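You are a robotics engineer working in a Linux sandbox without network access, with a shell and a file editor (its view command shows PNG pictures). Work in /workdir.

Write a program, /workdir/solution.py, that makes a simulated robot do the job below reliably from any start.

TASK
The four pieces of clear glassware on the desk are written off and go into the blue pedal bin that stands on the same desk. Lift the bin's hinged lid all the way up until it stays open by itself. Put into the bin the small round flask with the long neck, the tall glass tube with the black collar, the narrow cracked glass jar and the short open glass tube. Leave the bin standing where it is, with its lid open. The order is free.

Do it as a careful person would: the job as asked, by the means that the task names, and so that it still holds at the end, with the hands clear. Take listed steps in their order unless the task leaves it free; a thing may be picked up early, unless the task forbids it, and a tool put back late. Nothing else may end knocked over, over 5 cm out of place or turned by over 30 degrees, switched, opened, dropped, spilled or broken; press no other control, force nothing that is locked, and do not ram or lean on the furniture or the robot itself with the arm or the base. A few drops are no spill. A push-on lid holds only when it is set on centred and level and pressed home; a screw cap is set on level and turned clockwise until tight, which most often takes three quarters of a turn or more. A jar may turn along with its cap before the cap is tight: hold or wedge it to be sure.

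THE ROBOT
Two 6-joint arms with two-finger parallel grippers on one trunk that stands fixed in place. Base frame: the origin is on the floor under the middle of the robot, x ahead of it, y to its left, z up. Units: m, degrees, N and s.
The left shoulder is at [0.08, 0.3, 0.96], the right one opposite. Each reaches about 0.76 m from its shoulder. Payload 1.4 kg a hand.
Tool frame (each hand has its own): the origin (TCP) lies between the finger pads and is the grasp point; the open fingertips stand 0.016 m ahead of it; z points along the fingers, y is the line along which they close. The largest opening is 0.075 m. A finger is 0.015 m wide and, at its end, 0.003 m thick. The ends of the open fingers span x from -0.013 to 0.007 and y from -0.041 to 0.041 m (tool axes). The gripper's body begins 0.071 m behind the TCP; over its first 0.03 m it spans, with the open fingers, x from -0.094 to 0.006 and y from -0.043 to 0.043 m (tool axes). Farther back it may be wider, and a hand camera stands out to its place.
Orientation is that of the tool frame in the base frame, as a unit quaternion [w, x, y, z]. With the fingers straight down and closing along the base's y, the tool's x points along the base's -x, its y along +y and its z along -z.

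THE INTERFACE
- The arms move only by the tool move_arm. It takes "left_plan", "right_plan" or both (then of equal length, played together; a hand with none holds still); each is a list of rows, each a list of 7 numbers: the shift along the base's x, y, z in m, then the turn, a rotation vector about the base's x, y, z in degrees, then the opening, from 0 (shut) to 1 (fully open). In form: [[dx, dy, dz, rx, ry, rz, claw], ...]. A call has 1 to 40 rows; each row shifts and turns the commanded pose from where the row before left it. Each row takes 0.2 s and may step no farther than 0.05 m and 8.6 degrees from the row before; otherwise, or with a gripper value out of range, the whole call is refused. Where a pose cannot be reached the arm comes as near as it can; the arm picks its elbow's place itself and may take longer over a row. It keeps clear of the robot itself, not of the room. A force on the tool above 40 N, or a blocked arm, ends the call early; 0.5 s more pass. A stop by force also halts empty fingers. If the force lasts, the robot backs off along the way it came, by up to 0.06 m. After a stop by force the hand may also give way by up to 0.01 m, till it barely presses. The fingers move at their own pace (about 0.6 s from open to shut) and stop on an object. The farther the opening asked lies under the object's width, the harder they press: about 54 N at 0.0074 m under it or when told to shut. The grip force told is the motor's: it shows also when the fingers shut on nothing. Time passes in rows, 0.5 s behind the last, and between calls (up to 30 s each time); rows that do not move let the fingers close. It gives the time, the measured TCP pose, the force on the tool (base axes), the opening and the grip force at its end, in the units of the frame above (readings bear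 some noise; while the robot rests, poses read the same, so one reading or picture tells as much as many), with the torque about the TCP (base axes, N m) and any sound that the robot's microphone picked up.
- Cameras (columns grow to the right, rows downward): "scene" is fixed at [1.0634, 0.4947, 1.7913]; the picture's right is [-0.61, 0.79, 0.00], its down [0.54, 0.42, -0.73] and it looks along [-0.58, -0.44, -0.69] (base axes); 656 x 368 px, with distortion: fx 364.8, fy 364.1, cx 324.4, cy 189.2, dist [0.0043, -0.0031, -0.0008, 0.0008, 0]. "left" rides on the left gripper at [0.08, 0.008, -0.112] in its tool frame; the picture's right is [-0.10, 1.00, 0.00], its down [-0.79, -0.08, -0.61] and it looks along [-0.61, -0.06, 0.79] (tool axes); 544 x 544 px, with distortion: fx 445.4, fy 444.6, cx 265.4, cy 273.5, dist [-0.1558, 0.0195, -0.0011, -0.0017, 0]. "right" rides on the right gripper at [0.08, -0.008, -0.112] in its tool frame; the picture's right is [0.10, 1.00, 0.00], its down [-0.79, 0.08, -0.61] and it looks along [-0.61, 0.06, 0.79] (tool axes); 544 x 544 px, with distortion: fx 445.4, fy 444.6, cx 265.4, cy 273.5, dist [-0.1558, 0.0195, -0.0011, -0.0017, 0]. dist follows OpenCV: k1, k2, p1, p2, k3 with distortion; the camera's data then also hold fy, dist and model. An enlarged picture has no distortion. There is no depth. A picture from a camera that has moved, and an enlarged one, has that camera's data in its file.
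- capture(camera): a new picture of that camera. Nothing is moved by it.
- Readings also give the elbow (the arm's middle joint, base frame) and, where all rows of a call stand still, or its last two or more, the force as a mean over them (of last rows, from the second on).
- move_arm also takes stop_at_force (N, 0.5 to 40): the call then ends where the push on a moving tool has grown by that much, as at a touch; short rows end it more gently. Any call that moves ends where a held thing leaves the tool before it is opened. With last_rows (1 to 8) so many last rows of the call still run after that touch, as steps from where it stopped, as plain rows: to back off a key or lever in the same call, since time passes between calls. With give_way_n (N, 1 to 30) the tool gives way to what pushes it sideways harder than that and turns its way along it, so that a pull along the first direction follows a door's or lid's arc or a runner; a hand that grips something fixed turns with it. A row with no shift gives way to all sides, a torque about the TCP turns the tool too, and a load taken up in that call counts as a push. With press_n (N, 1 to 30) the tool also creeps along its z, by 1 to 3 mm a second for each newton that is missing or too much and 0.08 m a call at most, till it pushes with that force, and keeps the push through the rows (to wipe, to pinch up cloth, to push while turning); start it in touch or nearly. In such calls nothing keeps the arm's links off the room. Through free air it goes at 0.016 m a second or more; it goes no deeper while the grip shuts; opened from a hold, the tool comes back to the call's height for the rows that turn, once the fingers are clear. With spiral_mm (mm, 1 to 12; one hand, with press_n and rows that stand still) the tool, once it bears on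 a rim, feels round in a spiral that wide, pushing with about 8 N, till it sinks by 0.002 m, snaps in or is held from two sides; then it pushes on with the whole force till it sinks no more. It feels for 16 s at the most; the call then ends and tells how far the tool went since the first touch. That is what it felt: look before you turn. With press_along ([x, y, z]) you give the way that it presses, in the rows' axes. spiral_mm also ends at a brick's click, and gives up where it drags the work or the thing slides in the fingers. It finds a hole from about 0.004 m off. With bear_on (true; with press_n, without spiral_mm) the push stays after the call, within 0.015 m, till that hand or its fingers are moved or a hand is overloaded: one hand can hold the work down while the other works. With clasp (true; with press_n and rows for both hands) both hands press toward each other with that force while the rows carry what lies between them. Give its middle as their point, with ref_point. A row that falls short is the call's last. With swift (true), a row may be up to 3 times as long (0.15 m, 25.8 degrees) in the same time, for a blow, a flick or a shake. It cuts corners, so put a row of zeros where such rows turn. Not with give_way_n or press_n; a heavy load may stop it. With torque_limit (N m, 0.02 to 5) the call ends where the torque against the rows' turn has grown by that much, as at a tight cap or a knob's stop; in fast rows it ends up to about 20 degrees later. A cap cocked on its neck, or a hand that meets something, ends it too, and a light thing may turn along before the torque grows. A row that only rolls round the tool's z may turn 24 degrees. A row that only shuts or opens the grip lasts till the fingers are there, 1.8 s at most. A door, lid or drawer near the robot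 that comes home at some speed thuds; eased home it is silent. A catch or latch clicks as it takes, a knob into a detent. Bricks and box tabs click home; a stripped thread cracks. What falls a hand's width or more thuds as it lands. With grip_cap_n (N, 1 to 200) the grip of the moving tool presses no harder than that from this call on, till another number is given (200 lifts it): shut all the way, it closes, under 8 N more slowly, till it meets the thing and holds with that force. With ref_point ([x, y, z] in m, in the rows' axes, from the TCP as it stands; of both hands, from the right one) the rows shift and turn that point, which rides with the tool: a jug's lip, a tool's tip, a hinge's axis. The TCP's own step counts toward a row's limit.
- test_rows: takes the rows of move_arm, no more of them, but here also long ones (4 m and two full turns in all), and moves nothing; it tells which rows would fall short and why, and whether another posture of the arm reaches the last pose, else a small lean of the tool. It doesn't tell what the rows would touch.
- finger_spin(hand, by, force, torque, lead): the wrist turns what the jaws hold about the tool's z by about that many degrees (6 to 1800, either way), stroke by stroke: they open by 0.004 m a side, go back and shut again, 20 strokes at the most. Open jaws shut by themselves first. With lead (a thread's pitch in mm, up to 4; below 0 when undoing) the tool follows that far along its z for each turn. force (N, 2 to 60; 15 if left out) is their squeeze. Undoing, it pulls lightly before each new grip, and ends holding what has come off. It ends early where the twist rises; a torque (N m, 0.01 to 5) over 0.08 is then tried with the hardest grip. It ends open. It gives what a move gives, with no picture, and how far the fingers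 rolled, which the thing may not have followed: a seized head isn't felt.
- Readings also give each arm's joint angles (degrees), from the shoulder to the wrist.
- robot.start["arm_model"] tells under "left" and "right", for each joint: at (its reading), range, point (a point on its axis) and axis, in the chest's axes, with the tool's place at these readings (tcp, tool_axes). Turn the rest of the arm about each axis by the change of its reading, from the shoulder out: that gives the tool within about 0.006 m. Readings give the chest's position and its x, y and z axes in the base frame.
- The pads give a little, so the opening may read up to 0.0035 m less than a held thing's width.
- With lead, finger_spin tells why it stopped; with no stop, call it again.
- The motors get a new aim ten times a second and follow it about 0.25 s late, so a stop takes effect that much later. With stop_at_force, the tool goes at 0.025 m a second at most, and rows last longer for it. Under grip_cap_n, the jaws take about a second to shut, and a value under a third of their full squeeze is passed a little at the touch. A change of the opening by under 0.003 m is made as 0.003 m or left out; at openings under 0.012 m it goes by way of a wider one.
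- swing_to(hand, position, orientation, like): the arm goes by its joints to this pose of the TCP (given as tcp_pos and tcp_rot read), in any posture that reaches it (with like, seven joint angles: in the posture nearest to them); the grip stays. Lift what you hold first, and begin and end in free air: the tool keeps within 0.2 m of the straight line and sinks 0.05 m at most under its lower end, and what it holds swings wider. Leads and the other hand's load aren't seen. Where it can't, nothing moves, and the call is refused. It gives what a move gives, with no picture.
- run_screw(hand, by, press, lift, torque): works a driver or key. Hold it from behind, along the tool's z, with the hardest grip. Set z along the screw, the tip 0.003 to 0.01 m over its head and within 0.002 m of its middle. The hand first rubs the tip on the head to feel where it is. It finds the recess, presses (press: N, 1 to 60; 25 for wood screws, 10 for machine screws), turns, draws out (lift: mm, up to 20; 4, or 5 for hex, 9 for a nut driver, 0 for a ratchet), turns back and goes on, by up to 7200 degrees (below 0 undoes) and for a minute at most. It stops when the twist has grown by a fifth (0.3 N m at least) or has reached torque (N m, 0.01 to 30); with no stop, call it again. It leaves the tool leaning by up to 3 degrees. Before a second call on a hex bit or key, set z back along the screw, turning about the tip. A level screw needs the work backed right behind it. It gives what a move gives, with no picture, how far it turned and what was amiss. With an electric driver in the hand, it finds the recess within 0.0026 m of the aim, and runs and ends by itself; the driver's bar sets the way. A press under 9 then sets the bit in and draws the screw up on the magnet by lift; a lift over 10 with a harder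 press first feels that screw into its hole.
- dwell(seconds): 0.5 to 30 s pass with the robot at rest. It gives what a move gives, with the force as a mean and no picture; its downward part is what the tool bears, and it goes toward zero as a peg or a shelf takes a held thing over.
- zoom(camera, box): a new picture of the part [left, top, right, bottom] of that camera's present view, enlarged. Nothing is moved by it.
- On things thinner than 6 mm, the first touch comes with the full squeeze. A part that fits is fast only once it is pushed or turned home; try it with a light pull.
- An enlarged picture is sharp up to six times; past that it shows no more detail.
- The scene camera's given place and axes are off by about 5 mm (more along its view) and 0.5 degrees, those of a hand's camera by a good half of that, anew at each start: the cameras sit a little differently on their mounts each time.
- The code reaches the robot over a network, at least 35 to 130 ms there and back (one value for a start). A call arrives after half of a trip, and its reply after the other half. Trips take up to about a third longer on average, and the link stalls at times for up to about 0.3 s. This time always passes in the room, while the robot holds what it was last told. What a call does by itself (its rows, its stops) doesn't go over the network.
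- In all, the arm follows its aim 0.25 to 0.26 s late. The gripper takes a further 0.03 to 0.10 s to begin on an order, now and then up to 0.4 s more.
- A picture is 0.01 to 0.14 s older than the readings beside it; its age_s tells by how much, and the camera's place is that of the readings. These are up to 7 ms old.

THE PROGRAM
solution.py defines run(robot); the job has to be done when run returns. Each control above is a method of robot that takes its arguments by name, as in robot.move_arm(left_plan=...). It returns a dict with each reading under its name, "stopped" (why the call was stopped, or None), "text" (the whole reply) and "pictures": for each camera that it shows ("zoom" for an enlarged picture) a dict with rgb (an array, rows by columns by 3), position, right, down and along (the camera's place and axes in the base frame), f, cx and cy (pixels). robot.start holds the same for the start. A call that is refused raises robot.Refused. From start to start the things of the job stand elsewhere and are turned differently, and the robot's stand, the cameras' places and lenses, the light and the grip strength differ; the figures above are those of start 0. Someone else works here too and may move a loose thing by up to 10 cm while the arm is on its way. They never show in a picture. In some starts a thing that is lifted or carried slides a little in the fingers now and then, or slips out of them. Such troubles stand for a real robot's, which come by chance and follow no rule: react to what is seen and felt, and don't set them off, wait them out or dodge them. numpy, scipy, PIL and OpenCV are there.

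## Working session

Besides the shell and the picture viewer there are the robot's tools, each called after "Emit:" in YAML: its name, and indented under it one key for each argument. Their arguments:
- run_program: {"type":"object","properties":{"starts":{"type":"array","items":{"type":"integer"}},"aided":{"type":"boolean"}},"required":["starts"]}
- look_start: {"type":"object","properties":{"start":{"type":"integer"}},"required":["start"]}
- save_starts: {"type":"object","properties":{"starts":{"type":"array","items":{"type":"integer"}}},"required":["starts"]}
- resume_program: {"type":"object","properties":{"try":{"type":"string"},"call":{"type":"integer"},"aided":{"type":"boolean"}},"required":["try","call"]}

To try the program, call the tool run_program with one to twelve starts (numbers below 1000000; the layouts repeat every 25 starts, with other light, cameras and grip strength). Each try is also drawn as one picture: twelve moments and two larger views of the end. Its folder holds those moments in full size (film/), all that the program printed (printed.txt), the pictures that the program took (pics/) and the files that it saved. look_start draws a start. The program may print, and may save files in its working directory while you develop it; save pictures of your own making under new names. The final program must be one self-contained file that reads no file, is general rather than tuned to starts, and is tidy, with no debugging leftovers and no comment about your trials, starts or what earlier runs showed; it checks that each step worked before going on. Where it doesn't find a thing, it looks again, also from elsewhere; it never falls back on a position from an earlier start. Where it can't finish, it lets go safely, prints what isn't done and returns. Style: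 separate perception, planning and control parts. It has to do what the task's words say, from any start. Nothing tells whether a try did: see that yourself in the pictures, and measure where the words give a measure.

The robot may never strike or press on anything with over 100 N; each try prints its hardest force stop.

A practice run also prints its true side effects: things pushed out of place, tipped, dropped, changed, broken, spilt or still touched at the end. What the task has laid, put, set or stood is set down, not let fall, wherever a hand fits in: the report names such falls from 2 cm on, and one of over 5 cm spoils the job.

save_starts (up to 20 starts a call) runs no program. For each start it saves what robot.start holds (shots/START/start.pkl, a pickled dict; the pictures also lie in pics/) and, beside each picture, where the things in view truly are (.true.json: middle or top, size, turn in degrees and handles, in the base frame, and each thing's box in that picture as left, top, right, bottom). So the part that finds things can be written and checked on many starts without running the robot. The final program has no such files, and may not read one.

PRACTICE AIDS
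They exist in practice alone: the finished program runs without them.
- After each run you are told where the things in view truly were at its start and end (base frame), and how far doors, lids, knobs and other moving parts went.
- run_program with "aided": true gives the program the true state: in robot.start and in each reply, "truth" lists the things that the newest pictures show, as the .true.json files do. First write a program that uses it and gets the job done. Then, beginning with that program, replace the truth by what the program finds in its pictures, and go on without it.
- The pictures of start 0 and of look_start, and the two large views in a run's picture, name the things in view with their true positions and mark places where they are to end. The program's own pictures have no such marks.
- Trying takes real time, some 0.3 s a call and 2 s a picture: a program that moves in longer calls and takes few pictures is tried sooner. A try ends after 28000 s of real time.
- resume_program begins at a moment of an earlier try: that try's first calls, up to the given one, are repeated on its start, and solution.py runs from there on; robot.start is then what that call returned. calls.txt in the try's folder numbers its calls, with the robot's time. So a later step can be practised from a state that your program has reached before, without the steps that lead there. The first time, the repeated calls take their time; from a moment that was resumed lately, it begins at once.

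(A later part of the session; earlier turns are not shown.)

```bash
cd /workdir && ls && cat mk && wc -l dev/*.py && cat dev/p0.py dev/p3.py
```

```text
dev
m.png
mk
mont.py
pics
runs
shots
show.sh
solution.py
start0
tmp
#!/bin/bash
cd /workdir; cat dev/p0.py dev/p1.py dev/p1b.py dev/p2.py dev/p3.py dev/p4.py > solution.py; [ "$1" = x ] && cat dev/x.py >> solution.py; python3 -c "import ast;ast.parse(open('solution.py').read())"; wc -l solution.py
    67 dev/base.py
    54 dev/cal.py
    34 dev/cal2.py
    20 dev/cal3.py
    19 dev/cal4.py
    34 dev/cal5.py
    32 dev/collect.py
    44 dev/deep.py
    51 dev/deep2.py
    23 dev/e1.py
    20 dev/e2.py
    20 dev/e3.py
    24 dev/fing.py
     8 dev/fits.py
    54 dev/load.py
    17 dev/ov.py
   166 dev/p0.py
   431 dev/p1.py
   112 dev/p1b.py
   648 dev/p2.py
   483 dev/p2_old.py
   147 dev/p3.py
   210 dev/p3_old.py
   270 dev/p4.py
     8 dev/show.py
     8 dev/strips.py
     9 dev/t.py
    17 dev/tg.py
    24 dev/tp.py
    26 dev/truth_eyes.py
    55 dev/x.py
    16 dev/x2.py
  3151 total
"""Open the pedal bin's lid and put the four pieces of glassware into the bin.

The file has four parts: shared models, perception, planning and control.
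Lengths are in metres and angles in degrees, in the robot's base frame.
"""
from collections import namedtuple
from contextlib import suppress
from dataclasses import dataclass, field, replace

import cv2
import numpy as np
from scipy.spatial.transform import Rotation, Slerp

# ----------------------------------------------------------------------------
# Shared models
# ----------------------------------------------------------------------------

HANDS = ("left", "right")
UP = np.array([0.0, 0.0, 1.0])
DESK_Z = 0.73
MAX_OPENING = 0.075

# The bin in its own frame: origin under its middle, hinge towards +y.
BIN_RADIUS = 0.125
BODY_RADIUS = 0.1215
PLINTH_TOP = 0.025
BAND_FOOT = 0.337
MOUTH_RADIUS = 0.114
BIN_HEIGHT = 0.345
BIN_FLOOR = 0.023
HINGE = np.array([0.0, 0.125, 0.349])
LID_RADIUS = 0.126
LID_RINGS = ((0.126, 0.0), (0.124, 0.008), (0.10, 0.02), (0.06, 0.028))     # radius, height
LID_STOP = 94.0
TAB_END = 0.273             # from the hinge to the free edge of the lid's tab

RNG = np.random.default_rng(0)


class Failed(Exception):
    """A step did not work; the message says which."""


@dataclass(frozen=True)
class Kind:
    """A piece of glassware as a solid of revolution."""
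    name: str
    profile: tuple          # (height, radius) from the foot to the mouth
    collar: tuple = (0, 0)  # heights between which it is black

    @property
    def length(self):
        return self.profile[-1][0]

    @property
    def rims(self):
        """Height and radius of the thick rings at the foot and the mouth."""
        return (0.002, self.radius(0.0) - 0.0014), (self.length - 0.001, self.radius(self.length) - 0.0009)

    def radius(self, height):
        return np.interp(height, *zip(*self.profile))

    def slope(self, height):
        return (self.radius(height + 0.002) - self.radius(height - 0.002)) / 0.004


FLASK = Kind("flask", ((0.0, 0.019), (0.012, 0.029), (0.038, 0.0305), (0.0745, 0.0076), (0.16, 0.0076)))
TALL_TUBE = Kind("tall tube with the collar", ((0.0, 0.0155), (0.17, 0.0155)), (0.14, 0.165))
JAR = Kind("cracked jar", ((0.0, 0.0174), (0.125, 0.0174)))
SHORT_TUBE = Kind("short tube", ((0.0, 0.0174), (0.11, 0.0174)))
KINDS = (FLASK, TALL_TUBE, JAR, SHORT_TUBE)


@dataclass(frozen=True, eq=False)
class Piece:
    kind: Kind
    foot: np.ndarray
    axis: np.ndarray = field(default_factory=UP.copy)

    def at(self, height):
        return self.foot + np.multiply.outer(height, self.axis)

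    @property
    def middle(self):
        return self.at(self.kind.length / 2)

    @property
    def upright(self):
        return self.axis[2] > 0.7

    def moved(self, shift, turn=np.eye(3)):
        return replace(self, foot=turn @ self.foot + shift, axis=turn @ self.axis)

    def spheres(self):
        """Centres and radii of balls that fill the piece."""
        ends = self.kind.radius([0.0, self.kind.length]) / 2
        heights = np.linspace(ends[0], self.kind.length - ends[1], 9)
        return self.at(heights), self.kind.radius(heights) + 0.001


@dataclass(frozen=True, eq=False)
class Bin:
    foot: np.ndarray
    heading: float = 0.0
    lid: float = 0.0

    def to_base(self, local):
        return self.foot + apply(turn_about(2, self.heading), local)

    def to_local(self, points):
        return (points - self.foot) @ turn_about(2, self.heading)


def lid_to_bin(points, angle):
    """Lid frame (origin on the hinge, as the bin's when shut) to bin frame."""
    return HINGE + apply(turn_about(0, -np.asarray(angle)), points)


def norm(vectors):
    return np.sqrt(np.einsum("...i,...i", vectors, vectors))


def unit(vectors):
    return vectors / np.maximum(norm(vectors), 1e-9)[..., None]


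def apply(turns, vectors):
    return np.einsum("...ij,...j->...i", turns, vectors)


def stack(*parts):
    return np.stack(np.broadcast_arrays(*parts), axis=-1)


def turn_about(axis, angle):
    """Rotation matrices about the coordinate axis 0, 1 or 2."""
    angle = np.radians(angle)
    i, j = (axis + 1) % 3, (axis + 2) % 3
    turns = np.zeros(np.shape(angle) + (3, 3))
    turns[..., axis, axis] = 1.0
    turns[..., i, i] = turns[..., j, j] = np.cos(angle)
    turns[..., j, i] = np.sin(angle)
    turns[..., i, j] = -np.sin(angle)
    return turns


def minimise(cost, mean, spread, size=160, rounds=14, first=None):
    """Evolution strategy for a cost that takes a batch of parameter rows."""
    mean = np.array(mean, float)
    covariance = np.diag(np.square(spread).astype(float))
    weights = np.log(size // 6 + 0.5) - np.log(np.arange(1, size // 6 + 1))
    weights /= weights.sum()
    best, lowest = mean, np.inf
    for count in [first or size] + [size] * (rounds - 1):
        root = np.linalg.cholesky(covariance + 1e-14 * np.eye(len(mean)))
        trials = mean + RNG.standard_normal((count, len(mean))) @ root.T
        trials[0] = best
        costs = np.concatenate([cost(trials[i:i + 400]) for i in range(0, count, 400)])
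        order = np.argsort(costs)[:len(weights)]
        best, lowest = trials[order[0]], costs[order[0]]
        mean = weights @ trials[order]
        offsets = trials[order] - mean
        covariance = 0.35 * covariance + 0.85 * (offsets.T * weights) @ offsets
    return best, lowest




# ----------------------------------------------------------------------------
# Control: one arm
# ----------------------------------------------------------------------------

FREE_STEP, NEAR_STEP, TOUCH_STEP = 0.035, 0.016, 0.009      # metres a row
GRIP_FORCE = 30.0


class Arm:
    """Moves one arm through true postures, making up for its readings' errors and its friction."""

    def __init__(self, robot, hand, calibration):
        self.robot, self.hand, self.calibration = robot, hand, calibration
        self.reading = robot.start
        self.claw = min(self.opening / MAX_OPENING, 1.0)
        self.load = None
        self.trail = []             # postures passed since the last planned move through free air
        # By how much each joint trails its command: friction either way, and sag.
        self.friction, self.sag = np.array([0.23, 0.52, 0.5, 0.45, 0.27, 0.3]), np.zeros(6)
        self.rest()

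    def rest(self):
        """Take the pose that is read as the one commanded and wanted."""
        self.command = read_pose(self.reading, self.hand)
        self.goal = self.joints

    @property
    def read_joints(self):
        swing, shoulder, _, elbow, bend, side, roll = self.reading[self.hand + "_joint angles"]
        mirror = -1 if self.hand == "left" else 1
        return np.array([mirror * swing, shoulder, elbow, bend, mirror * (side - 90), mirror * roll])

    @property
    def joints(self):
        return self.read_joints + self.calibration.offsets(self.hand)

    @property
    def pose(self):
        return tool_pose(self.hand, self.joints)

    @property
    def lag(self):
        return joints_for(self.hand, *self.command) - self.read_joints - self.sag

    @property
    def miss(self):
        """From where the tool was last sent to where it has got."""
        return self.pose[0] - tool_pose(self.hand, self.goal)[0]

    @property
    def opening(self):
        return self.reading[self.hand + "_opening"]

    @property
    def body(self):
        return Body(self.hand, self.opening, self.load)

    def send(self, rows, **options):
        for first in range(0, len(rows), 40):
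            plan = [[*map(float, row), float(self.claw)] for row in rows[first:first + 40]]
            self.reading = self.robot.move_arm(**{self.hand + "_plan": plan}, **options)
            if self.reading["stopped"]:
                self.rest()
                raise Failed(f"the {self.hand} arm stopped: {self.reading['stopped']}")

    def run_through(self, aims, step):
        """Command these joint readings one after the other at `step` a row, easing in and out."""
        places, turns = tool_pose(self.hand, aims)
        places = np.vstack([self.command[0], places])
        turns = Rotation.from_matrix(np.concatenate([self.command[1][None], turns]))
        swings = (turns[1:] * turns[:-1].inv()).as_rotvec(degrees=True)
        rows = np.maximum(norm(np.diff(places, axis=0)) / step, norm(swings) / (190 * step))
        progress = np.concatenate([[0], np.cumsum(rows + 1e-6)])
        count = int(progress[-1]) + 3
        pace = np.minimum(np.minimum(np.arange(count), np.arange(count)[::-1]) + 1, 3)
        marks = np.concatenate([[0], np.cumsum(pace) / pace.sum()]) * progress[-1]
        places = np.column_stack([np.interp(marks, progress, column) for column in places.T])
        turns = Slerp(progress, turns)(np.minimum(marks, progress[-1]))
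        self.command = places[-1], turns[-1].as_matrix()
        self.send(np.hstack([np.diff(places, axis=0),
                             (turns[1:] * turns[:-1].inv()).as_rotvec(degrees=True)]))

    def follow(self, path, step):
        """Pass through these postures, leading each joint by what it trails in its direction."""
        self.trail += [self.joints, *path[:-1]]
        leads = [self.lag]
        for move in np.diff(path, axis=0, prepend=[self.joints]):
            leads.append(np.clip(leads[-1] + 3 * move, -self.friction, self.friction))
        self.goal = path[-1]
        self.run_through(path - self.calibration.offsets(self.hand) + leads[1:] + self.sag, step)
        if norm(self.miss) < 0.01:
            surplus = 0.2 * np.clip(self.lag - leads[-1], -0.5, 0.5)
            self.sag = self.sag + surplus
            self.friction = np.clip(self.friction + surplus * leads[-1] / self.friction, 0.1, 1.2)

    def travel(self, world, goal):
        """Go to a posture by a planned path."""
        if np.abs(goal - self.joints).max() < 2.0:
            return
        try:
            self.follow(plan_path(world, self.body, self.joints, goal)[1:], FREE_STEP)
        finally:
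            self.trail = []
        if norm(self.miss) > 0.03:
            raise Failed(f"the {self.hand} arm did not arrive")

    def slide(self, tcp, axes=None, step=NEAR_STEP):
        """Go straight to a pose."""
        start, turn = self.pose
        turns = Rotation.from_matrix([turn, turn if axes is None else axes])
        share = np.linspace(0, 1, int(norm(tcp - start) / 0.008) + 2)[1:]
        self.follow(joints_for(self.hand, start + np.outer(share, tcp - start),
                               Slerp([0, 1], turns)(share).as_matrix()), step)

    def retrace(self):
        """Back out to where the last planned move ended."""
        if self.trail:
            self.follow(np.array(self.trail[::-1]), NEAR_STEP)
            self.trail = []

    def height_over(self, floor):
        return lowest_point(self.body, self.joints)[1] - floor

    def lower(self, path, floor):
        """Take the load down this path and on to the floor, or till something holds the hand up."""
        for first in range(0, len(path), 3):
            self.follow(path[first:first + 3], TOUCH_STEP)
            if self.miss[2] > 0.012:
                return
        tcp, axes = tool_pose(self.hand, self.goal)
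        for sunk in (0.005, 0.01, 0.015, 0.02, 0.025):
            if self.height_over(floor) > -0.002 and self.miss[2] < 0.009:
                self.follow(joints_for(self.hand, tcp[None] - sunk * UP, axes), TOUCH_STEP)

    def let_go(self):
        """Take the push off the load and open the fingers a little."""
        if norm(self.miss) > 0.005:
            self.follow(self.joints[None], TOUCH_STEP)
        width, self.load = self.opening, None
        self.set_opening(width + 0.006, rows=2)
        self.set_opening(width + 0.024, rows=2)

    def set_opening(self, opening, rows=6):
        self.claw = float(np.clip(opening / MAX_OPENING, 0, 1))
        self.send(np.zeros((rows, 6)), grip_cap_n=GRIP_FORCE)
```

```bash
cd /workdir && cat dev/p4.py dev/x.py
```

```text
# ----------------------------------------------------------------------------
# Control: the job
# ----------------------------------------------------------------------------

LID_OPEN = 87.0             # least angle of a lid that is all the way up, as the cameras show it
LEAST_SCORE = 0.38          # of a piece that is found by searching


class Job:
    def __init__(self, robot):
        self.eyes = Eyes(robot)
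        self.arms = {hand: Arm(robot, hand, self.eyes.calibration) for hand in HANDS}
        self.router = Router()
        self.pieces = {}            # those known to be on the desk, by kind
        self.binned = {}            # height above the bin's floor at which each was let go
        self.knows_mouth = set()    # the hands that have measured the bin's mouth

    @property
    def missing(self):
        carried = [arm.load.kind for arm in self.arms.values() if arm.load]
        return [kind for kind in KINDS if kind not in [*self.pieces, *self.binned, *carried]]

    def world(self, arm, cautious=False):
        idle = self.arms[other_hand(arm.hand)]
        unseen = max([kind.length for kind in self.missing if cautious], default=0.0)
        return World(self.eyes.bin, tuple(self.pieces.values()), arm_rods(idle.body, idle.joints), unseen)

    def park(self, arm):
        arm.retrace()
        arm.travel(self.world(arm), PARKED)

    def point_camera(self, arm, target, distance, dip, turn=0.0, roll=0.0):
        world = self.world(arm, cautious=True)
        yaw = bearing(arm.hand, target) + turn
        arm.travel(world, plan_view(world, arm.body, target, distance, yaw, dip, roll))

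    def watch_bin(self, views=()):
        if self.eyes.watch_bin(views) > 0.01:
            self.knows_mouth.clear()

    # Finding things

    def calibrate(self, arm):
        """Look at the bin with the wrist in different postures."""
        sightings = 0
        for turn, dip, roll in ((0, 10, 0), (25, 25, 70), (-20, 25, -70), (15, 5, -35), (-15, 15, 35)):
            if sightings < 3:
                with suppress(Failed):
                    self.point_camera(arm, self.eyes.bin.foot + 0.3 * UP, 0.36, dip, turn, roll)
                    sightings += self.eyes.sight_bin(arm) is not None
        self.park(arm)

    def measure_mouth(self, arm):
        """Look into the open bin in postures like those in which the hand goes down."""
        for roll in (-100, 45 if arm.hand == "left" else -45):
            with suppress(Failed):
                self.point_camera(arm, self.eyes.bin.foot + BIN_HEIGHT * UP, 0.25, 70, roll=roll)
                if self.eyes.sight_bin(arm, MOUTH_EDGE):
                    self.knows_mouth.add(arm.hand)
        if arm.hand not in self.knows_mouth:
            self.calibrate(arm)
            raise Failed(f"the {arm.hand} camera does not show the bin's mouth")

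    def take_in(self, candidates):
        known = [(piece, 1.0) for piece in self.pieces.values()]
        self.pieces = distinct(known + candidates, LEAST_SCORE)

    def search(self):
        """Find the missing pieces: with the scene camera first, then with the hands' cameras."""
        for lying in (False, True):
            if self.missing:
                self.take_in(self.eyes.scan(self.missing, lying))
        for x, y in ((0.03, 0.24), (0.1, 0.38), (-0.06, 0.36), (0.17, 0.17)):
            for arm in self.arms.values():
                if self.missing:
                    target = self.eyes.bin.foot + [x, y * np.sign(arm_base(arm.hand)[1]), 0.05]
                    with suppress(Failed):
                        self.point_camera(arm, target, 0.42, 45, turn=-20 * np.sign(target[1] - self.eyes.bin.foot[1]))
                        self.search_view(self.eyes.hand_view(arm), target, 0.25)
                    self.park(arm)

    def search_view(self, view, middle, reach):
        for lying in (False, True):
            self.take_in(find_pieces(view, self.missing, middle - reach, middle + reach, self.eyes.bin, lying))

    # The lid

    def push_lid(self, arm, bite):
        """One stroke of the lid, with the fingertips `bite` nearer the bin than planned."""
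        arm.set_opening(0.0)
        stroke = plan_lid_stroke(self.world(arm), arm.hand)
        if stroke is None:
            raise Failed(f"the {arm.hand} hand does not reach the lid")
        arm.travel(self.world(arm), joints_for(arm.hand, *stroke.ready_pose(self.eyes.bin, 0.06)))
        for away in (0.025, -bite):
            arm.slide(*stroke.ready_pose(self.eyes.bin, away), TOUCH_STEP)
        if norm(arm.miss) > 0.003:
            arm.slide(*stroke.ready_pose(self.eyes.bin, -bite), TOUCH_STEP)
        bin_ = self.eyes.bin
        for angles in (np.linspace(0, 30, 16), np.linspace(30, LID_STOP + 2, 33)):
            arm.follow(joints_for(arm.hand, *stroke.pose(bin_, angles)), TOUCH_STEP)
            self.watch_bin()
            if self.eyes.lid < 15:
                raise Failed("the lid did not rise")
        arm.slide(arm.pose[0] + bin_.to_base(np.array([-0.03, -0.06, 0.0])) - bin_.foot)
        arm.trail = []

    def check_lid(self, arm):
        """Measure the lid's angle with the scene camera and, along the hinge, with the hand's."""
        self.point_camera(arm, self.eyes.bin.to_base(HINGE + 0.08 * UP), 0.45, 0)
        self.watch_bin([self.eyes.hand_view(arm)])

    def open_lid(self):
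        for attempt in range(4):
            strokes = [plan_lid_stroke(self.world(arm), arm.hand) for arm in self.arms.values()]
            strokes = sorted(filter(None, strokes), key=lambda stroke: stroke.cost)
            if self.eyes.lid >= LID_OPEN or not strokes:
                return
            arm = self.arms[strokes[-1 if attempt == 3 else 0].hand]
            try:
                self.push_lid(arm, 0.002 * attempt)
                self.check_lid(arm)
            except Failed as trouble:
                print("Trouble:", trouble)
                arm.retrace()
                self.calibrate(arm)
                self.watch_bin()
            self.park(arm)

    # The pieces

    def inspect(self, arm, kind):
        """Measure a piece from near by; if it is not in its place, look round for it."""
        piece = self.pieces[kind]
        self.point_camera(arm, piece.middle, 0.3, 30 if piece.upright else 55)
        view = self.eyes.hand_view(arm)
        seen = self.eyes.resting_piece(view, piece, (0.01, 0.01, 0.003))
        if seen is None:
            del self.pieces[kind]
            self.search_view(view, piece.middle, 0.15)
            raise Failed(f"the {kind.name} is not where it was")
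        self.pieces[kind] = seen

    def track(self, arm, kind, spread):
        piece = self.eyes.resting_piece(self.eyes.hand_view(arm), self.pieces[kind], spread)
        if piece is None:
            raise Failed(f"the {arm.hand} camera has lost the {kind.name}")
        self.pieces[kind] = piece
        return piece

    def pick(self, arm, kind, hold):
        """Take a piece off the desk, steering by the hand's camera."""
        arm.set_opening(MAX_OPENING)
        self.inspect(arm, kind)
        grasp = plan_grasp(self.world(arm), arm.hand, self.pieces[kind], hold)
        if grasp is None:
            raise Failed(f"the {kind.name} cannot be taken as planned")
        arm.travel(self.world(arm), joints_for(arm.hand, *grasp.pose(self.pieces[kind], STAND_OFF)))
        arm.slide(*grasp.pose(self.track(arm, kind, (0.007, 0.007, 0.004)), 0.025))
        for attempt in range(5):
            tcp, axes = grasp.pose(self.track(arm, kind, (0.004, 0.004, 0.003)))
            if norm(tcp - arm.pose[0]) < 0.003 + 0.0007 * attempt:
                break
            arm.slide(tcp, axes, TOUCH_STEP)
        load = held(self.pieces[kind], *arm.pose)
        arm.set_opening(0.0)
        if abs(arm.opening - hold.body(arm.hand, kind).opening) > 0.006:
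            arm.set_opening(MAX_OPENING)
            raise Failed(f"the fingers missed the {kind.name}")
        arm.load = load.moved(np.array([0.0, -load.middle[1], 0.0]))
        del self.pieces[kind]
        arm.slide(arm.pose[0] + LIFT * UP)
        arm.trail = []
        self.check_load(arm)

    def check_load(self, arm):
        """Make sure that the hand still holds its piece, and measure how it sits."""
        kind = arm.load.kind
        if arm.opening < kind.radius(kind.length):
            arm.load = None
            raise Failed(f"the {kind.name} has slipped out")
        arm.load = self.eyes.held_piece(arm) or arm.load

    def stand(self, arm, spot):
        """Stand the hand's piece on the desk."""
        world, kind = self.world(arm), spot.kind
        grasp = plan_placing(world, arm.body, spot)
        if grasp is None:
            raise Failed(f"no place to stand the {kind.name}")
        tcp, axes = grasp
        arm.travel(world, joints_for(arm.hand, tcp + LIFT * UP, axes))
        self.check_load(arm)
        tcp, axes = plan_placing(world, arm.body, spot) or grasp
        arm.lower(joints_for(arm.hand, tcp + np.outer([0.025, 0.015, 0.004], UP), axes), world.desk)
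        piece = arm.load.moved(*arm.pose)
        arm.let_go()
        self.pieces[kind] = Piece(kind, np.array([*piece.foot[:2], world.desk]))
        arm.set_opening(MAX_OPENING)
        arm.slide(arm.pose[0] - STAND_OFF * arm.pose[1][:, 2])
        arm.trail = []

    def deliver(self, arm):
        """Set the hand's piece down in the bin."""
        kind = arm.load.kind
        arm.travel(self.world(arm), best_descent(self.eyes.bin, arm.body).path[0])
        self.check_load(arm)
        descent, floor = best_descent(self.eyes.bin, arm.body), self.eyes.bin.foot[2] + BIN_FLOOR
        arm.travel(self.world(arm), descent.path[0])
        arm.lower(descent.path[1:], floor)
        height = arm.height_over(floor)
        if height > 0.075:
            raise Failed(f"the {kind.name} does not go down into the bin")
        arm.let_go()
        self.binned[kind] = height

    def next_route(self):
        worlds = {hand: self.world(arm) for hand, arm in self.arms.items()}
        route, _ = min((self.router.plan(worlds, piece) for piece in self.pieces.values()),
                       key=lambda pair: pair[1], default=(None, 0))
        if route is None:
            self.pieces.clear()
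            raise Failed("no piece is found within reach")
        return route

    def move_one(self):
        """Take one piece into the bin, or to a place from which it can go in."""
        arm = next((arm for arm in self.arms.values() if arm.load), None)
        if arm:
            self.check_load(arm)
            return self.deliver(arm)
        self.watch_bin()
        self.search()
        route = self.next_route()
        arm = self.arms[route.grasp.hand]
        if route.spot is None and arm.hand not in self.knows_mouth:
            self.measure_mouth(arm)
        self.pick(arm, route.kind, route.grasp.hold)
        if route.spot:
            self.stand(arm, route.spot)
        else:
            self.deliver(arm)

    def run(self):
        for arm in self.arms.values():
            arm.follow(np.linspace(arm.joints, PARKED, 30), FREE_STEP)
            arm.trail = []
        self.watch_bin()
        self.take_in(self.eyes.scan(KINDS))
        for arm in self.arms.values():
            self.calibrate(arm)
        self.search()
        self.open_lid()
        for _ in range(14):
            if len(self.binned) == len(KINDS):
                break
            try:
                self.move_one()
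            except Failed as trouble:
                print("Trouble:", trouble)
            for arm in self.arms.values():
                self.park(arm)
        self.watch_bin()
        self.open_lid()
        print({k.name: round(float(h), 3) for k, h in self.binned.items()}, self.eyes.lid)


def run(robot):
    Job(robot).run()


import pickle,atexit,time as _t
np.set_printoptions(precision=3,suppress=True,linewidth=170)
NAMES={FLASK:'volumetric flask',TALL_TUBE:'viscometer tube',JAR:'cracked jar',SHORT_TUBE:'corrosion tube'}
LOG=[];TR={};G={};TM={}
def mm(v): return (np.asarray(v)*1000).round().astype(int).tolist()
def keep(tag,v,**kw):
    LOG.append(dict(tag=tag,view={**v.__dict__,'channels':{},'rgb':cv2.imencode('.jpg',v.rgb.astype(np.uint8),[1,96])[1]},**kw))
class Spy:
    def __init__(s,r): s.r=r;s.start=r.start;s.n=0
    def __getattr__(s,k):
        def f(**kw):
            t0=_t.time();o=getattr(s.r,k)(**kw);s.n+=1;TM[k]=TM.get(k,0)+_t.time()-t0;G['T']=o.get('time_s',G.get('T'))
            for t in o.get('truth') or (): TR[t['name']]=t
            if o.get('heard'): print('   heard',o['heard'])
            return o
        return f
def wrap(cls,name,after=None,before=None):
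    f=getattr(cls,name)
    def g(self,*a,**k):
        if before: before(self,*a,**k)
        r=f(self,*a,**k)
        if after: after(self,r,*a,**k)
        return r
    setattr(cls,name,g)
def true_mid(kind):
    t=TR.get(NAMES[kind]);return np.array(t['centre']) if t else np.full(3,0.)
_fp=fit_piece;QUIET=[0]
def fit_piece(view,guess,shifts,tilts,pivot):
    seen,score=_fp(view,guess,shifts,tilts,pivot)
    if not QUIET[0]:
        keep('fit',view,guess=(guess.kind.name,guess.foot,guess.axis),fit=(seen.foot,seen.axis),score=score);L=guess.kind.length
        print('   fit#%d'%(len(LOG)-1),guess.kind.name[:5],'sc %.2f'%score,'moved',mm(seen.at(L)-guess.at(L)),'tilt %.1f'%np.degrees(norm(seen.axis-guess.axis)),'err',mm(seen.middle-true_mid(guess.kind)) if TR else '')
    return seen,score
_fs=find_pieces
def find_pieces(*a):
    QUIET[0]=1;r=_fs(*a);QUIET[0]=0;return r
wrap(Eyes,'sight_bin',lambda s,r,arm,edge=BODY_EDGE:(print('   bin',arm.hand[0],edge.channel,r is not None,s.calibration.dbg,s.calibration.offsets(arm.hand).round(1),mm(s.bin.foot)),r and keep('bin',r,foot=s.bin.foot)))
wrap(Eyes,'watch_bin',lambda s,r,*a:print('   watch moved %d lid %.0f head %.0f'%(r*1e3,s.lid,s.heading),*( (mm(TR['broken glass bin']['centre'][:2]),TR.get('broken glass bin lid',{}).get('now')) if TR else ())))
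wrap(Job,'take_in',lambda s,r,c:print('   found',[(p.kind.name[:2],round(float(x),2)) for p,x in sorted(c,key=lambda p:-p[1])[:7]],'missing',[k.name[:2] for k in s.missing]))
wrap(Job,'next_route',lambda s,r:print('ROUTE',r.kind.name,r.grasp.hand,r.grasp.hold,r.spot and r.spot.foot,'call',G['spy'].n,'t %.0f'%(_t.time()-G['t0'])))
wrap(Job,'push_lid',before=lambda s,arm,b:print('LID',arm.hand,'call',G['spy'].n,'t %.0f'%(_t.time()-G['t0'])))
wrap(Arm,'slide',lambda s,r,tcp,*a,**k:print('      slide err',mm(s.miss)))
wrap(Arm,'set_opening',lambda s,r,o,**k:o==0 and print('   shut',s.opening,s.reading[s.hand+'_grasp_force'],'fric',s.friction.round(2),s.sag.round(2)))
wrap(Job,'check_load',lambda s,r,arm:print('   load open %.1f'%(arm.opening*1e3),arm.reading[arm.hand+'_grasp_force'],'over %.0f'%(overhang_of(arm.load)*1e3),'top',mm(arm.load.at(arm.load.kind.length)-PAD),'slant %.0f side %.0f'%(np.degrees(np.arctan2(-arm.load.axis[0],-arm.load.axis[2])),np.degrees(arm.load.axis[1]))))
def _low(s,r,path,floor):
    j=G['job'];g=funnel_gaps(j.eyes.bin,s.body,s.joints);k=np.argsort(g)[:3];kind=s.load.kind
    if TR: s.robot.capture(camera=s.hand)
    print('   LOW',kind.name[:5],'h %d plan %d'%(s.height_over(floor)*1e3,(lowest_point(s.body,path[-1])[1]-floor)*1e3),'miss',mm(s.miss),'gap',k,mm(g[k]),'q',s.joints.round(),'F',s.reading[s.hand+'_force'],'err',mm(s.load.moved(*s.pose).middle-true_mid(kind)) if TR else '','tilt %.0f'%np.degrees(np.arccos(abs((s.pose[1]@s.load.axis)[2]))))
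wrap(Arm,'lower',_low)
def run(robot):
    G['t0']=_t.time();G['spy']=Spy(robot);G['job']=Job(G['spy'])
    try: G['job'].run()
    finally: pickle.dump(LOG,open('log.pkl','wb'));print('calls',G['spy'].n,{k:round(v) for k,v in TM.items()},'cpu %.0f'%_t.process_time(),'t %.0f'%(_t.time()-G['t0']))
```

```bash
cd /workdir && sed -n 1,340p dev/p2.py
```

```text
# ----------------------------------------------------------------------------
# Planning: kinematics and collision model
# ----------------------------------------------------------------------------

UPPER_ARM, FOREARM, WRIST_LINK = 0.264, 0.2523, 0.074
SHOULDER_OFFSET = 0.02
ELBOW_BEND = 13.8
WRIST_TO_TCP = np.array([0.044, 0.0, 0.1663])
FINGERTIP = np.array([-0.002, 0.0, 0.008])
# Working ranges, kept inside the joints' ends and away from singular postures.
JOINT_LOW = np.array([-85.0, -60.0, 22.0, -84.0, -75.0, -115.0])
JOINT_HIGH = np.array([85.0, 100.0, 160.0, 84.0, 75.0, 115.0])
PARKED = np.array([0.0, -28.0, 118.0, 55.0, 0.0, 0.0])

# Balls (x, y, z, radius) along the edges of each part, in that part's frame.
# A finger's y counts from its pad.
FINGER_BALLS = np.array(
    [(0.001, -0.001, 0.011, 0.005), (-0.006, -0.001, 0.010, 0.005),
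     (0.001, 0.001, -0.008, 0.005), (-0.018, 0.001, -0.011, 0.005),
     (0.001, 0.006, -0.027, 0.005), (-0.036, 0.007, -0.031, 0.005),
     (0.000, 0.014, -0.046, 0.006), (-0.058, 0.014, -0.049, 0.006)]
    + [(x, 0.021, -0.064, 0.006) for x in (0.0, -0.029, -0.059, -0.088)])
PALM_BALLS = np.array(
    [(x, y, -0.086, 0.012) for x in (-0.004, -0.031, -0.057, -0.084) for y in (-0.033, 0.033)]
    + [(-0.004, 0.0, -0.086, 0.012), (-0.084, 0.0, -0.086, 0.012), (-0.082, 0.0, -0.112, 0.014)]
    + [(-0.044, 0.0, z, 0.03) for z in (-0.115, -0.135, -0.155, -0.175)]
    + [(x, 0.0, -0.124 + x / 14, 0.008) for x in (0.005, 0.025, 0.045, 0.063)]
    + [(0.085, 0.0, -0.118, 0.017)])
WRIST_BALLS = np.array([(0, 0, 0, 0.034), (0, 0, 0.02, 0.029), (0, 0, 0.04, 0.029),
                        (-0.062, 0, 0.074, 0.038)])
FOREARM_BALLS = np.array([(-0.06 * (1 - z / FOREARM), 0, z, 0.035)
                          for z in (0.04, 0.09, 0.13, 0.16, 0.185, 0.205, 0.22, 0.235)]
                         + [(0, 0, 0, 0.045)])
TIP_BALLS = 8               # the first balls of a hand: the ends of both fingers


def other_hand(hand):
    return HANDS[1 - HANDS.index(hand)]


def arm_base(hand):
    return np.array([0.06, 0.3 if hand == "left" else -0.3, 0.96])


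def attitude(yaw, pitch, roll=0.0):
    """Tool axes: fingers towards `yaw`, `pitch` below level, rolled about themselves."""
    return turn_about(2, yaw) @ turn_about(1, 90.0 + np.asarray(pitch)) @ turn_about(2, roll)


def bearing(hand, point):
    offset = point - arm_base(hand)
    return np.degrees(np.arctan2(offset[..., 1], offset[..., 0]))


def link_frames(hand, q):
    """Origins and axes of the upper arm, forearm, wrist link and tool."""
    swing = turn_about(2, q[..., 0])
    upper = swing @ turn_about(1, q[..., 1])
    fore = swing @ turn_about(1, q[..., 1] + q[..., 2] - ELBOW_BEND)
    link = swing @ turn_about(1, q[..., 1] + q[..., 2] + q[..., 3])
    tool = link @ turn_about(0, q[..., 4]) @ turn_about(2, q[..., 5])
    shoulder = arm_base(hand) + SHOULDER_OFFSET * swing[..., 0]
    elbow = shoulder + UPPER_ARM * upper[..., 2]
    wrist = elbow + FOREARM * fore[..., 2]
    tcp = wrist + WRIST_LINK * link[..., 2] + tool @ WRIST_TO_TCP
    return (shoulder, upper), (elbow, fore), (wrist, link), (tcp, tool)


def tool_pose(hand, q):
    return link_frames(hand, q)[-1]


def joints_for(hand, tcp, axes):
    """Joint angles for tool poses; a pose too far away gives an elbow beyond its range."""
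    centre = tcp - axes @ WRIST_TO_TCP - arm_base(hand)
    swing = np.degrees(np.arctan2(centre[..., 1], centre[..., 0]))
    rest = turn_about(2, -swing) @ axes
    lean = np.arctan2(rest[..., 0, 2], rest[..., 2, 2]) % (2 * np.pi)
    side = np.arcsin(np.clip(-rest[..., 1, 2], -1, 1))
    roll = np.arctan2(rest[..., 1, 0], rest[..., 1, 1])
    out = np.hypot(centre[..., 0], centre[..., 1]) - SHOULDER_OFFSET - WRIST_LINK * np.sin(lean)
    up = centre[..., 2] - WRIST_LINK * np.cos(lean)
    cosine = (out ** 2 + up ** 2 - UPPER_ARM ** 2 - FOREARM ** 2) / (2 * UPPER_ARM * FOREARM)
    bend = np.arccos(np.clip(cosine, -1, 1)) - np.maximum(cosine - 1, 0)
    shoulder = np.arctan2(out, up) - np.arctan2(FOREARM * np.sin(bend),
                                                UPPER_ARM + FOREARM * np.cos(bend))
    elbow = bend + np.radians(ELBOW_BEND)
    return stack(swing, *np.degrees(np.broadcast_arrays(
        shoulder, elbow, lean - shoulder - elbow, side, roll)))


def overreach(q, spare=0.0):
    """Degrees by which postures lie outside the working ranges less `spare`."""
    return np.maximum(np.maximum(JOINT_LOW + spare - q, q - JOINT_HIGH + spare), 0).sum(-1)


@dataclass(frozen=True, eq=False)
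class Body:
    """An arm with its finger opening and the piece that it holds (in the tool frame)."""
    hand: str
    opening: float = MAX_OPENING
    load: Piece = None

    def tool_balls(self):
        fingers = np.repeat(FINGER_BALLS, 2, axis=0)
        fingers[:, 1] = (fingers[:, 1] + self.opening / 2) * np.resize([1, -1], len(fingers))
        parts = [fingers, PALM_BALLS]
        if self.load is not None:
            parts.append(np.column_stack(self.load.spheres()))
        return np.vstack(parts)

    def balls(self, q):
        """Centres (..., n, 3) and radii (n) of the balls that cover it; the tool's come first."""
        _, elbow, wrist, tool = link_frames(self.hand, q)
        groups = (tool, self.tool_balls()), (wrist, WRIST_BALLS), (elbow, FOREARM_BALLS)
        centres = [origin[..., None, :] + balls[:, :3] @ np.swapaxes(axes, -1, -2)
                   for (origin, axes), balls in groups]
        return np.concatenate(centres, -2), np.concatenate([b[:, 3] for _, b in groups])


def corner_gap(*excesses):
    """Signed distance to a convex solid, from the distances beyond each of its faces."""
    outside = np.sqrt(sum(np.maximum(e, 0) ** 2 for e in excesses))
    return outside + np.minimum(np.maximum.reduce(np.broadcast_arrays(*excesses)), 0)


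def box_gap(points, low, high):
    return corner_gap(*(np.maximum(low[i] - points[..., i], points[..., i] - high[i])
                        for i in range(3)))


def rod_gap(points, start, end, radius):
    line = end - start
    offset = points - start
    share = np.clip(np.einsum("...i,...i", offset, line) / norm(line) ** 2, 0, 1)
    return norm(offset - share[..., None] * line) - radius


def piece_gap(points, piece):
    offset = points - piece.foot
    height = offset @ piece.axis
    out = np.sqrt(np.maximum(norm(offset) ** 2 - height ** 2, 0))
    length = piece.kind.length
    gap = corner_gap(out - piece.kind.radius(length), np.abs(height - length / 2) - length / 2)
    belly, radius = max(piece.kind.profile, key=lambda ring: ring[1])
    return np.minimum(gap, np.hypot(out, height - belly) - radius - 0.002) if belly else gap


def bin_gap(points, bin_):
    """Distance to the bin's wall, hinge and pedal."""
    local = bin_.to_local(points)
    out = np.hypot(local[..., 0], local[..., 1])
    wall = corner_gap(np.maximum(out - BIN_RADIUS, MOUTH_RADIUS - out), local[..., 2] - BIN_HEIGHT)
    hinge = box_gap(local, (-0.045, 0.112, 0.31), (0.045, 0.135, 0.365))
    pedal = box_gap(local, (-0.043, -0.178, 0.0), (0.043, -0.12, 0.048))
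    return np.minimum(wall, np.minimum(hinge, pedal))


def lid_gap(points, bin_, angle):
    """Distance to the lid with its tab; `angle` broadcasts against the points."""
    x, y, z = np.moveaxis(bin_.to_local(points) - HINGE, -1, 0)
    sine, cosine = np.sin(np.radians(angle)), np.cos(np.radians(angle))
    along, above = z * sine - y * cosine, z * cosine + y * sine
    out = np.hypot(x, along - LID_RADIUS)
    disc = corner_gap(out - LID_RADIUS, np.abs(above - 0.006) - 0.009)
    dome = corner_gap(out - 0.1, np.abs(above - 0.018) - 0.018)
    tab = corner_gap(np.abs(x) - 0.04, np.abs(along - TAB_END + 0.02) - 0.02,
                     np.abs(above - 0.003) - 0.005)
    return np.minimum(disc, np.minimum(dome, tab))


@dataclass(frozen=True, eq=False)
class World:
    """What an arm has to keep clear of."""
    bin: Bin
    pieces: tuple
    idle_arm: tuple         # (start, end, radius) rods
    unseen: float = 0.0     # height of what may stand anywhere on the desk

    @property
    def desk(self):
        return self.bin.foot[2]

    def without(self, kind):
        return replace(self, pieces=tuple(p for p in self.pieces if p.kind is not kind))

    def desk_gap(self, points):
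        return corner_gap(0.42 - points[..., 0], points[..., 2] - self.desk - self.unseen)

    def fixed_gap(self, points):
        """Distance to the robot's trunk, its idle arm and the bounds of the workplace."""
        x, y, z = np.moveaxis(points, -1, 0)
        sides = [0.0] + [piece.middle[1] for piece in self.pieces]
        gaps = [corner_gap(x - 0.14, z - 0.895), np.hypot(x, y) - 0.035, 0.89 - x,
                max(0.5, max(sides) + 0.25) - y, y - min(-0.7, min(sides) - 0.25)]
        return np.minimum.reduce(gaps + [rod_gap(points, *rod) for rod in self.idle_arm])

    def things_gap(self, points):
        return np.minimum.reduce([bin_gap(points, self.bin), self.fixed_gap(points)]
                                 + [piece_gap(points, piece) for piece in self.pieces])

    def gap(self, points):
        return np.minimum.reduce([self.things_gap(points), self.desk_gap(points),
                                  lid_gap(points, self.bin, self.bin.lid)])


def arm_rods(body, q):
    """Coarse rods (start, end, radius) round an arm, without its load."""
    (shoulder, _), (elbow, fore), (wrist, link), (tcp, axes) = link_frames(body.hand, q)
    rods = [(shoulder, elbow, 0.055), (elbow + fore @ [-0.04, 0.0, 0.0], wrist, 0.055),
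            (wrist, wrist + link @ [-0.05, 0.0, 0.074], 0.045)]
    for start, end, radius in (((0.0, 0.0, 0.0), (-0.035, 0.0, -0.055), body.opening / 2 + 0.014),
                               ((-0.07, 0.0, -0.085), (-0.018, 0.0, -0.085), 0.048),
                               ((-0.044, 0.0, -0.11), (-0.044, 0.0, -0.19), 0.04),
                               ((0.0, 0.0, -0.124), (0.085, 0.0, -0.118), 0.02)):
        rods.append((tcp + axes @ start, tcp + axes @ end, radius))
    return tuple(rods)


def self_gap(body, q, centres, radii):
    """Distance from the tool and its load to the arm's own foot and upper arm."""
    (shoulder, _), (elbow, _), _, _ = link_frames(body.hand, q)
    count = len(body.tool_balls())
    gaps = rod_gap(centres[..., :count, :], shoulder[..., None, :], elbow[..., None, :], 0.045)
    return (gaps - radii[:count]).min(-1)


def clearance(world, body, q):
    centres, radii = body.balls(q)
    return np.minimum((world.gap(centres) - radii).min(-1), self_gap(body, q, centres, radii))


def lack(value, wanted):
    """Squared shortfall, in centimetres."""
    return (100 * np.maximum(wanted - value, 0)) ** 2


# ----------------------------------------------------------------------------
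# Planning: free moves, views and the lid's arc
# ----------------------------------------------------------------------------

ROOMY, TIGHT = 0.05, 0.02   # wanted and least clearance of a free move
CAMERA_PLACE = np.array([0.08, 0.0, -0.112])
CAMERA_DIP = 20.0           # from the fingers to the clear part of the picture


def plan_path(world, body, start, goal):
    """A smooth joint path that keeps clear, and keeps a load over the desk where it can."""
    ends = clearance(world, body, np.array([start, goal]))
    least = min(TIGHT, ends.min() - 0.004)
    allowed = overreach(np.array([start, goal])).max() + 2.0

    def paths(bends, count):
        t = np.linspace(0, 1, count)[:, None]
        waves = np.sin(np.pi * t * [1, 2, 3])
        return start + t * (goal - start) + waves @ bends.reshape(-1, 3, 6)

    def cost(bends):
        q = paths(bends, 22)
        tcp, axes = tool_pose(body.hand, q)
        steps = norm(np.diff(tcp, axis=1)) + 0.002 * norm(np.diff(q, axis=1))
        from_start = np.pad(np.cumsum(steps, axis=1), ((0, 0), (1, 0)))
        wanted = np.minimum(ROOMY, np.minimum(ends[0] + 0.3 * from_start,
                                              ends[1] + 0.3 * (from_start[:, -1:] - from_start)))
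        trouble = lack(clearance(world, body, q), wanted) + 0.3 * overreach(q) ** 2
        if body.load is not None:
            load_x = (tcp + axes @ body.load.middle)[..., 0]
            trouble += 0.03 * lack(load_x, min(load_x[0, 0], load_x[0, -1]))
        return 60 * (steps ** 2).sum(1) + 2 * trouble.mean(1) + trouble.max(1)

    found = []
    for scale in (0.5, 1.0, 1.5):
        spread = scale * np.outer([1.0, 0.4, 0.2], [15, 20, 25, 25, 15, 10]).ravel()
        bends, value = minimise(cost, np.zeros(18), spread, size=72, rounds=16, first=200)
        path = paths(bends, 120)[0]
        gap = clearance(world, body, path).min()
        if gap >= least and overreach(path).max() <= allowed:
            found.append((value, path))
            if gap >= min(0.8 * ROOMY, ends.min() - 0.004):
                break
    if not found:
        raise Failed(f"no clear path for the {body.hand} arm")
    return min(found, key=lambda pair: pair[0])[1]


def plan_view(world, body, target, distance, yaw, dip, roll=0.0):
    """A posture whose hand camera has `target` in clear view, from about this direction."""
    def postures(p):
        sight = attitude(p[:, 0], p[:, 1], p[:, 3])
        axes = sight @ turn_about(1, CAMERA_DIP)
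        camera = target - p[:, 2:3] * sight[..., 2]
        return joints_for(body.hand, camera - axes @ CAMERA_PLACE, axes), camera

    def cost(p):
        q, camera = postures(p)
        line = np.linspace(camera, target, 9, axis=1)[:, :6]
        hidden = np.minimum(bin_gap(line, world.bin), lid_gap(line, world.bin, world.bin.lid))
        return (lack(clearance(world, body, q), ROOMY + 0.015) + overreach(q, 8) ** 2
                + lack(hidden.min(1), 0.03) + (np.square((p - wish) / tolerance)).sum(1))

    wish, tolerance = np.array([yaw, dip, distance, roll]), np.array([20, 12, 0.04, 15])
    best, _ = minimise(cost, wish, tolerance, first=400)
    q = postures(best[None])[0][0]
    if overreach(q) > 0 or clearance(world, body, q) < 0.035:
        raise Failed(f"no place from which the {body.hand} hand can look")
    return q


@dataclass(frozen=True, eq=False)
class LidStroke:
    """Shut fingertips go under the lid's tab and push the lid round its hinge."""
    hand: str
    shape: np.ndarray       # yaw, pitch and roll at the start, halfway and the end; last contact
    cost: float = 0.0

    def pose(self, bin_, angle):
        tcp, axes = stroke_poses(self.shape[None], bin_, np.atleast_1d(angle).astype(float))
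        return (tcp[0], axes[0]) if np.ndim(angle) else (tcp[0, 0], axes[0, 0])

    def ready_pose(self, bin_, away):
        tcp, axes = ready_poses(self.shape[None], bin_, away)
        return tcp[0], axes[0]


def stroke_poses(shapes, bin_, angles):
    t = np.clip(angles / LID_STOP, 0, 1)[:, None]
    blend = np.hstack([(1 - t) * (1 - 2 * t), 4 * t * (1 - t), t * (2 * t - 1)])
    yaw, pitch, roll = np.moveaxis(blend @ shapes[:, :9].reshape(-1, 3, 3), -1, 0)
    axes = attitude(yaw + bin_.heading, pitch, roll)
    along = np.interp(angles, [5, 20], [2 * BIN_RADIUS + 0.004, 2 * BIN_RADIUS - 0.012])
    slide = np.interp(angles, [25, 85], [0.0, 1.0])
    contact = stack(slide * shapes[:, 9:10], -(along + slide * (shapes[:, 10:11] - along)), -0.008)
    return bin_.to_base(lid_to_bin(contact, angles)) - axes @ FINGERTIP, axes


def ready_poses(shapes, bin_, away):
    """Below the tab and `away` from the bin's wall."""
    tcp, axes = stroke_poses(shapes, bin_, np.zeros(1))
    return tcp[:, 0] + bin_.to_base(np.array([0.0, -away, -0.025])) - bin_.foot, axes[:, 0]
```

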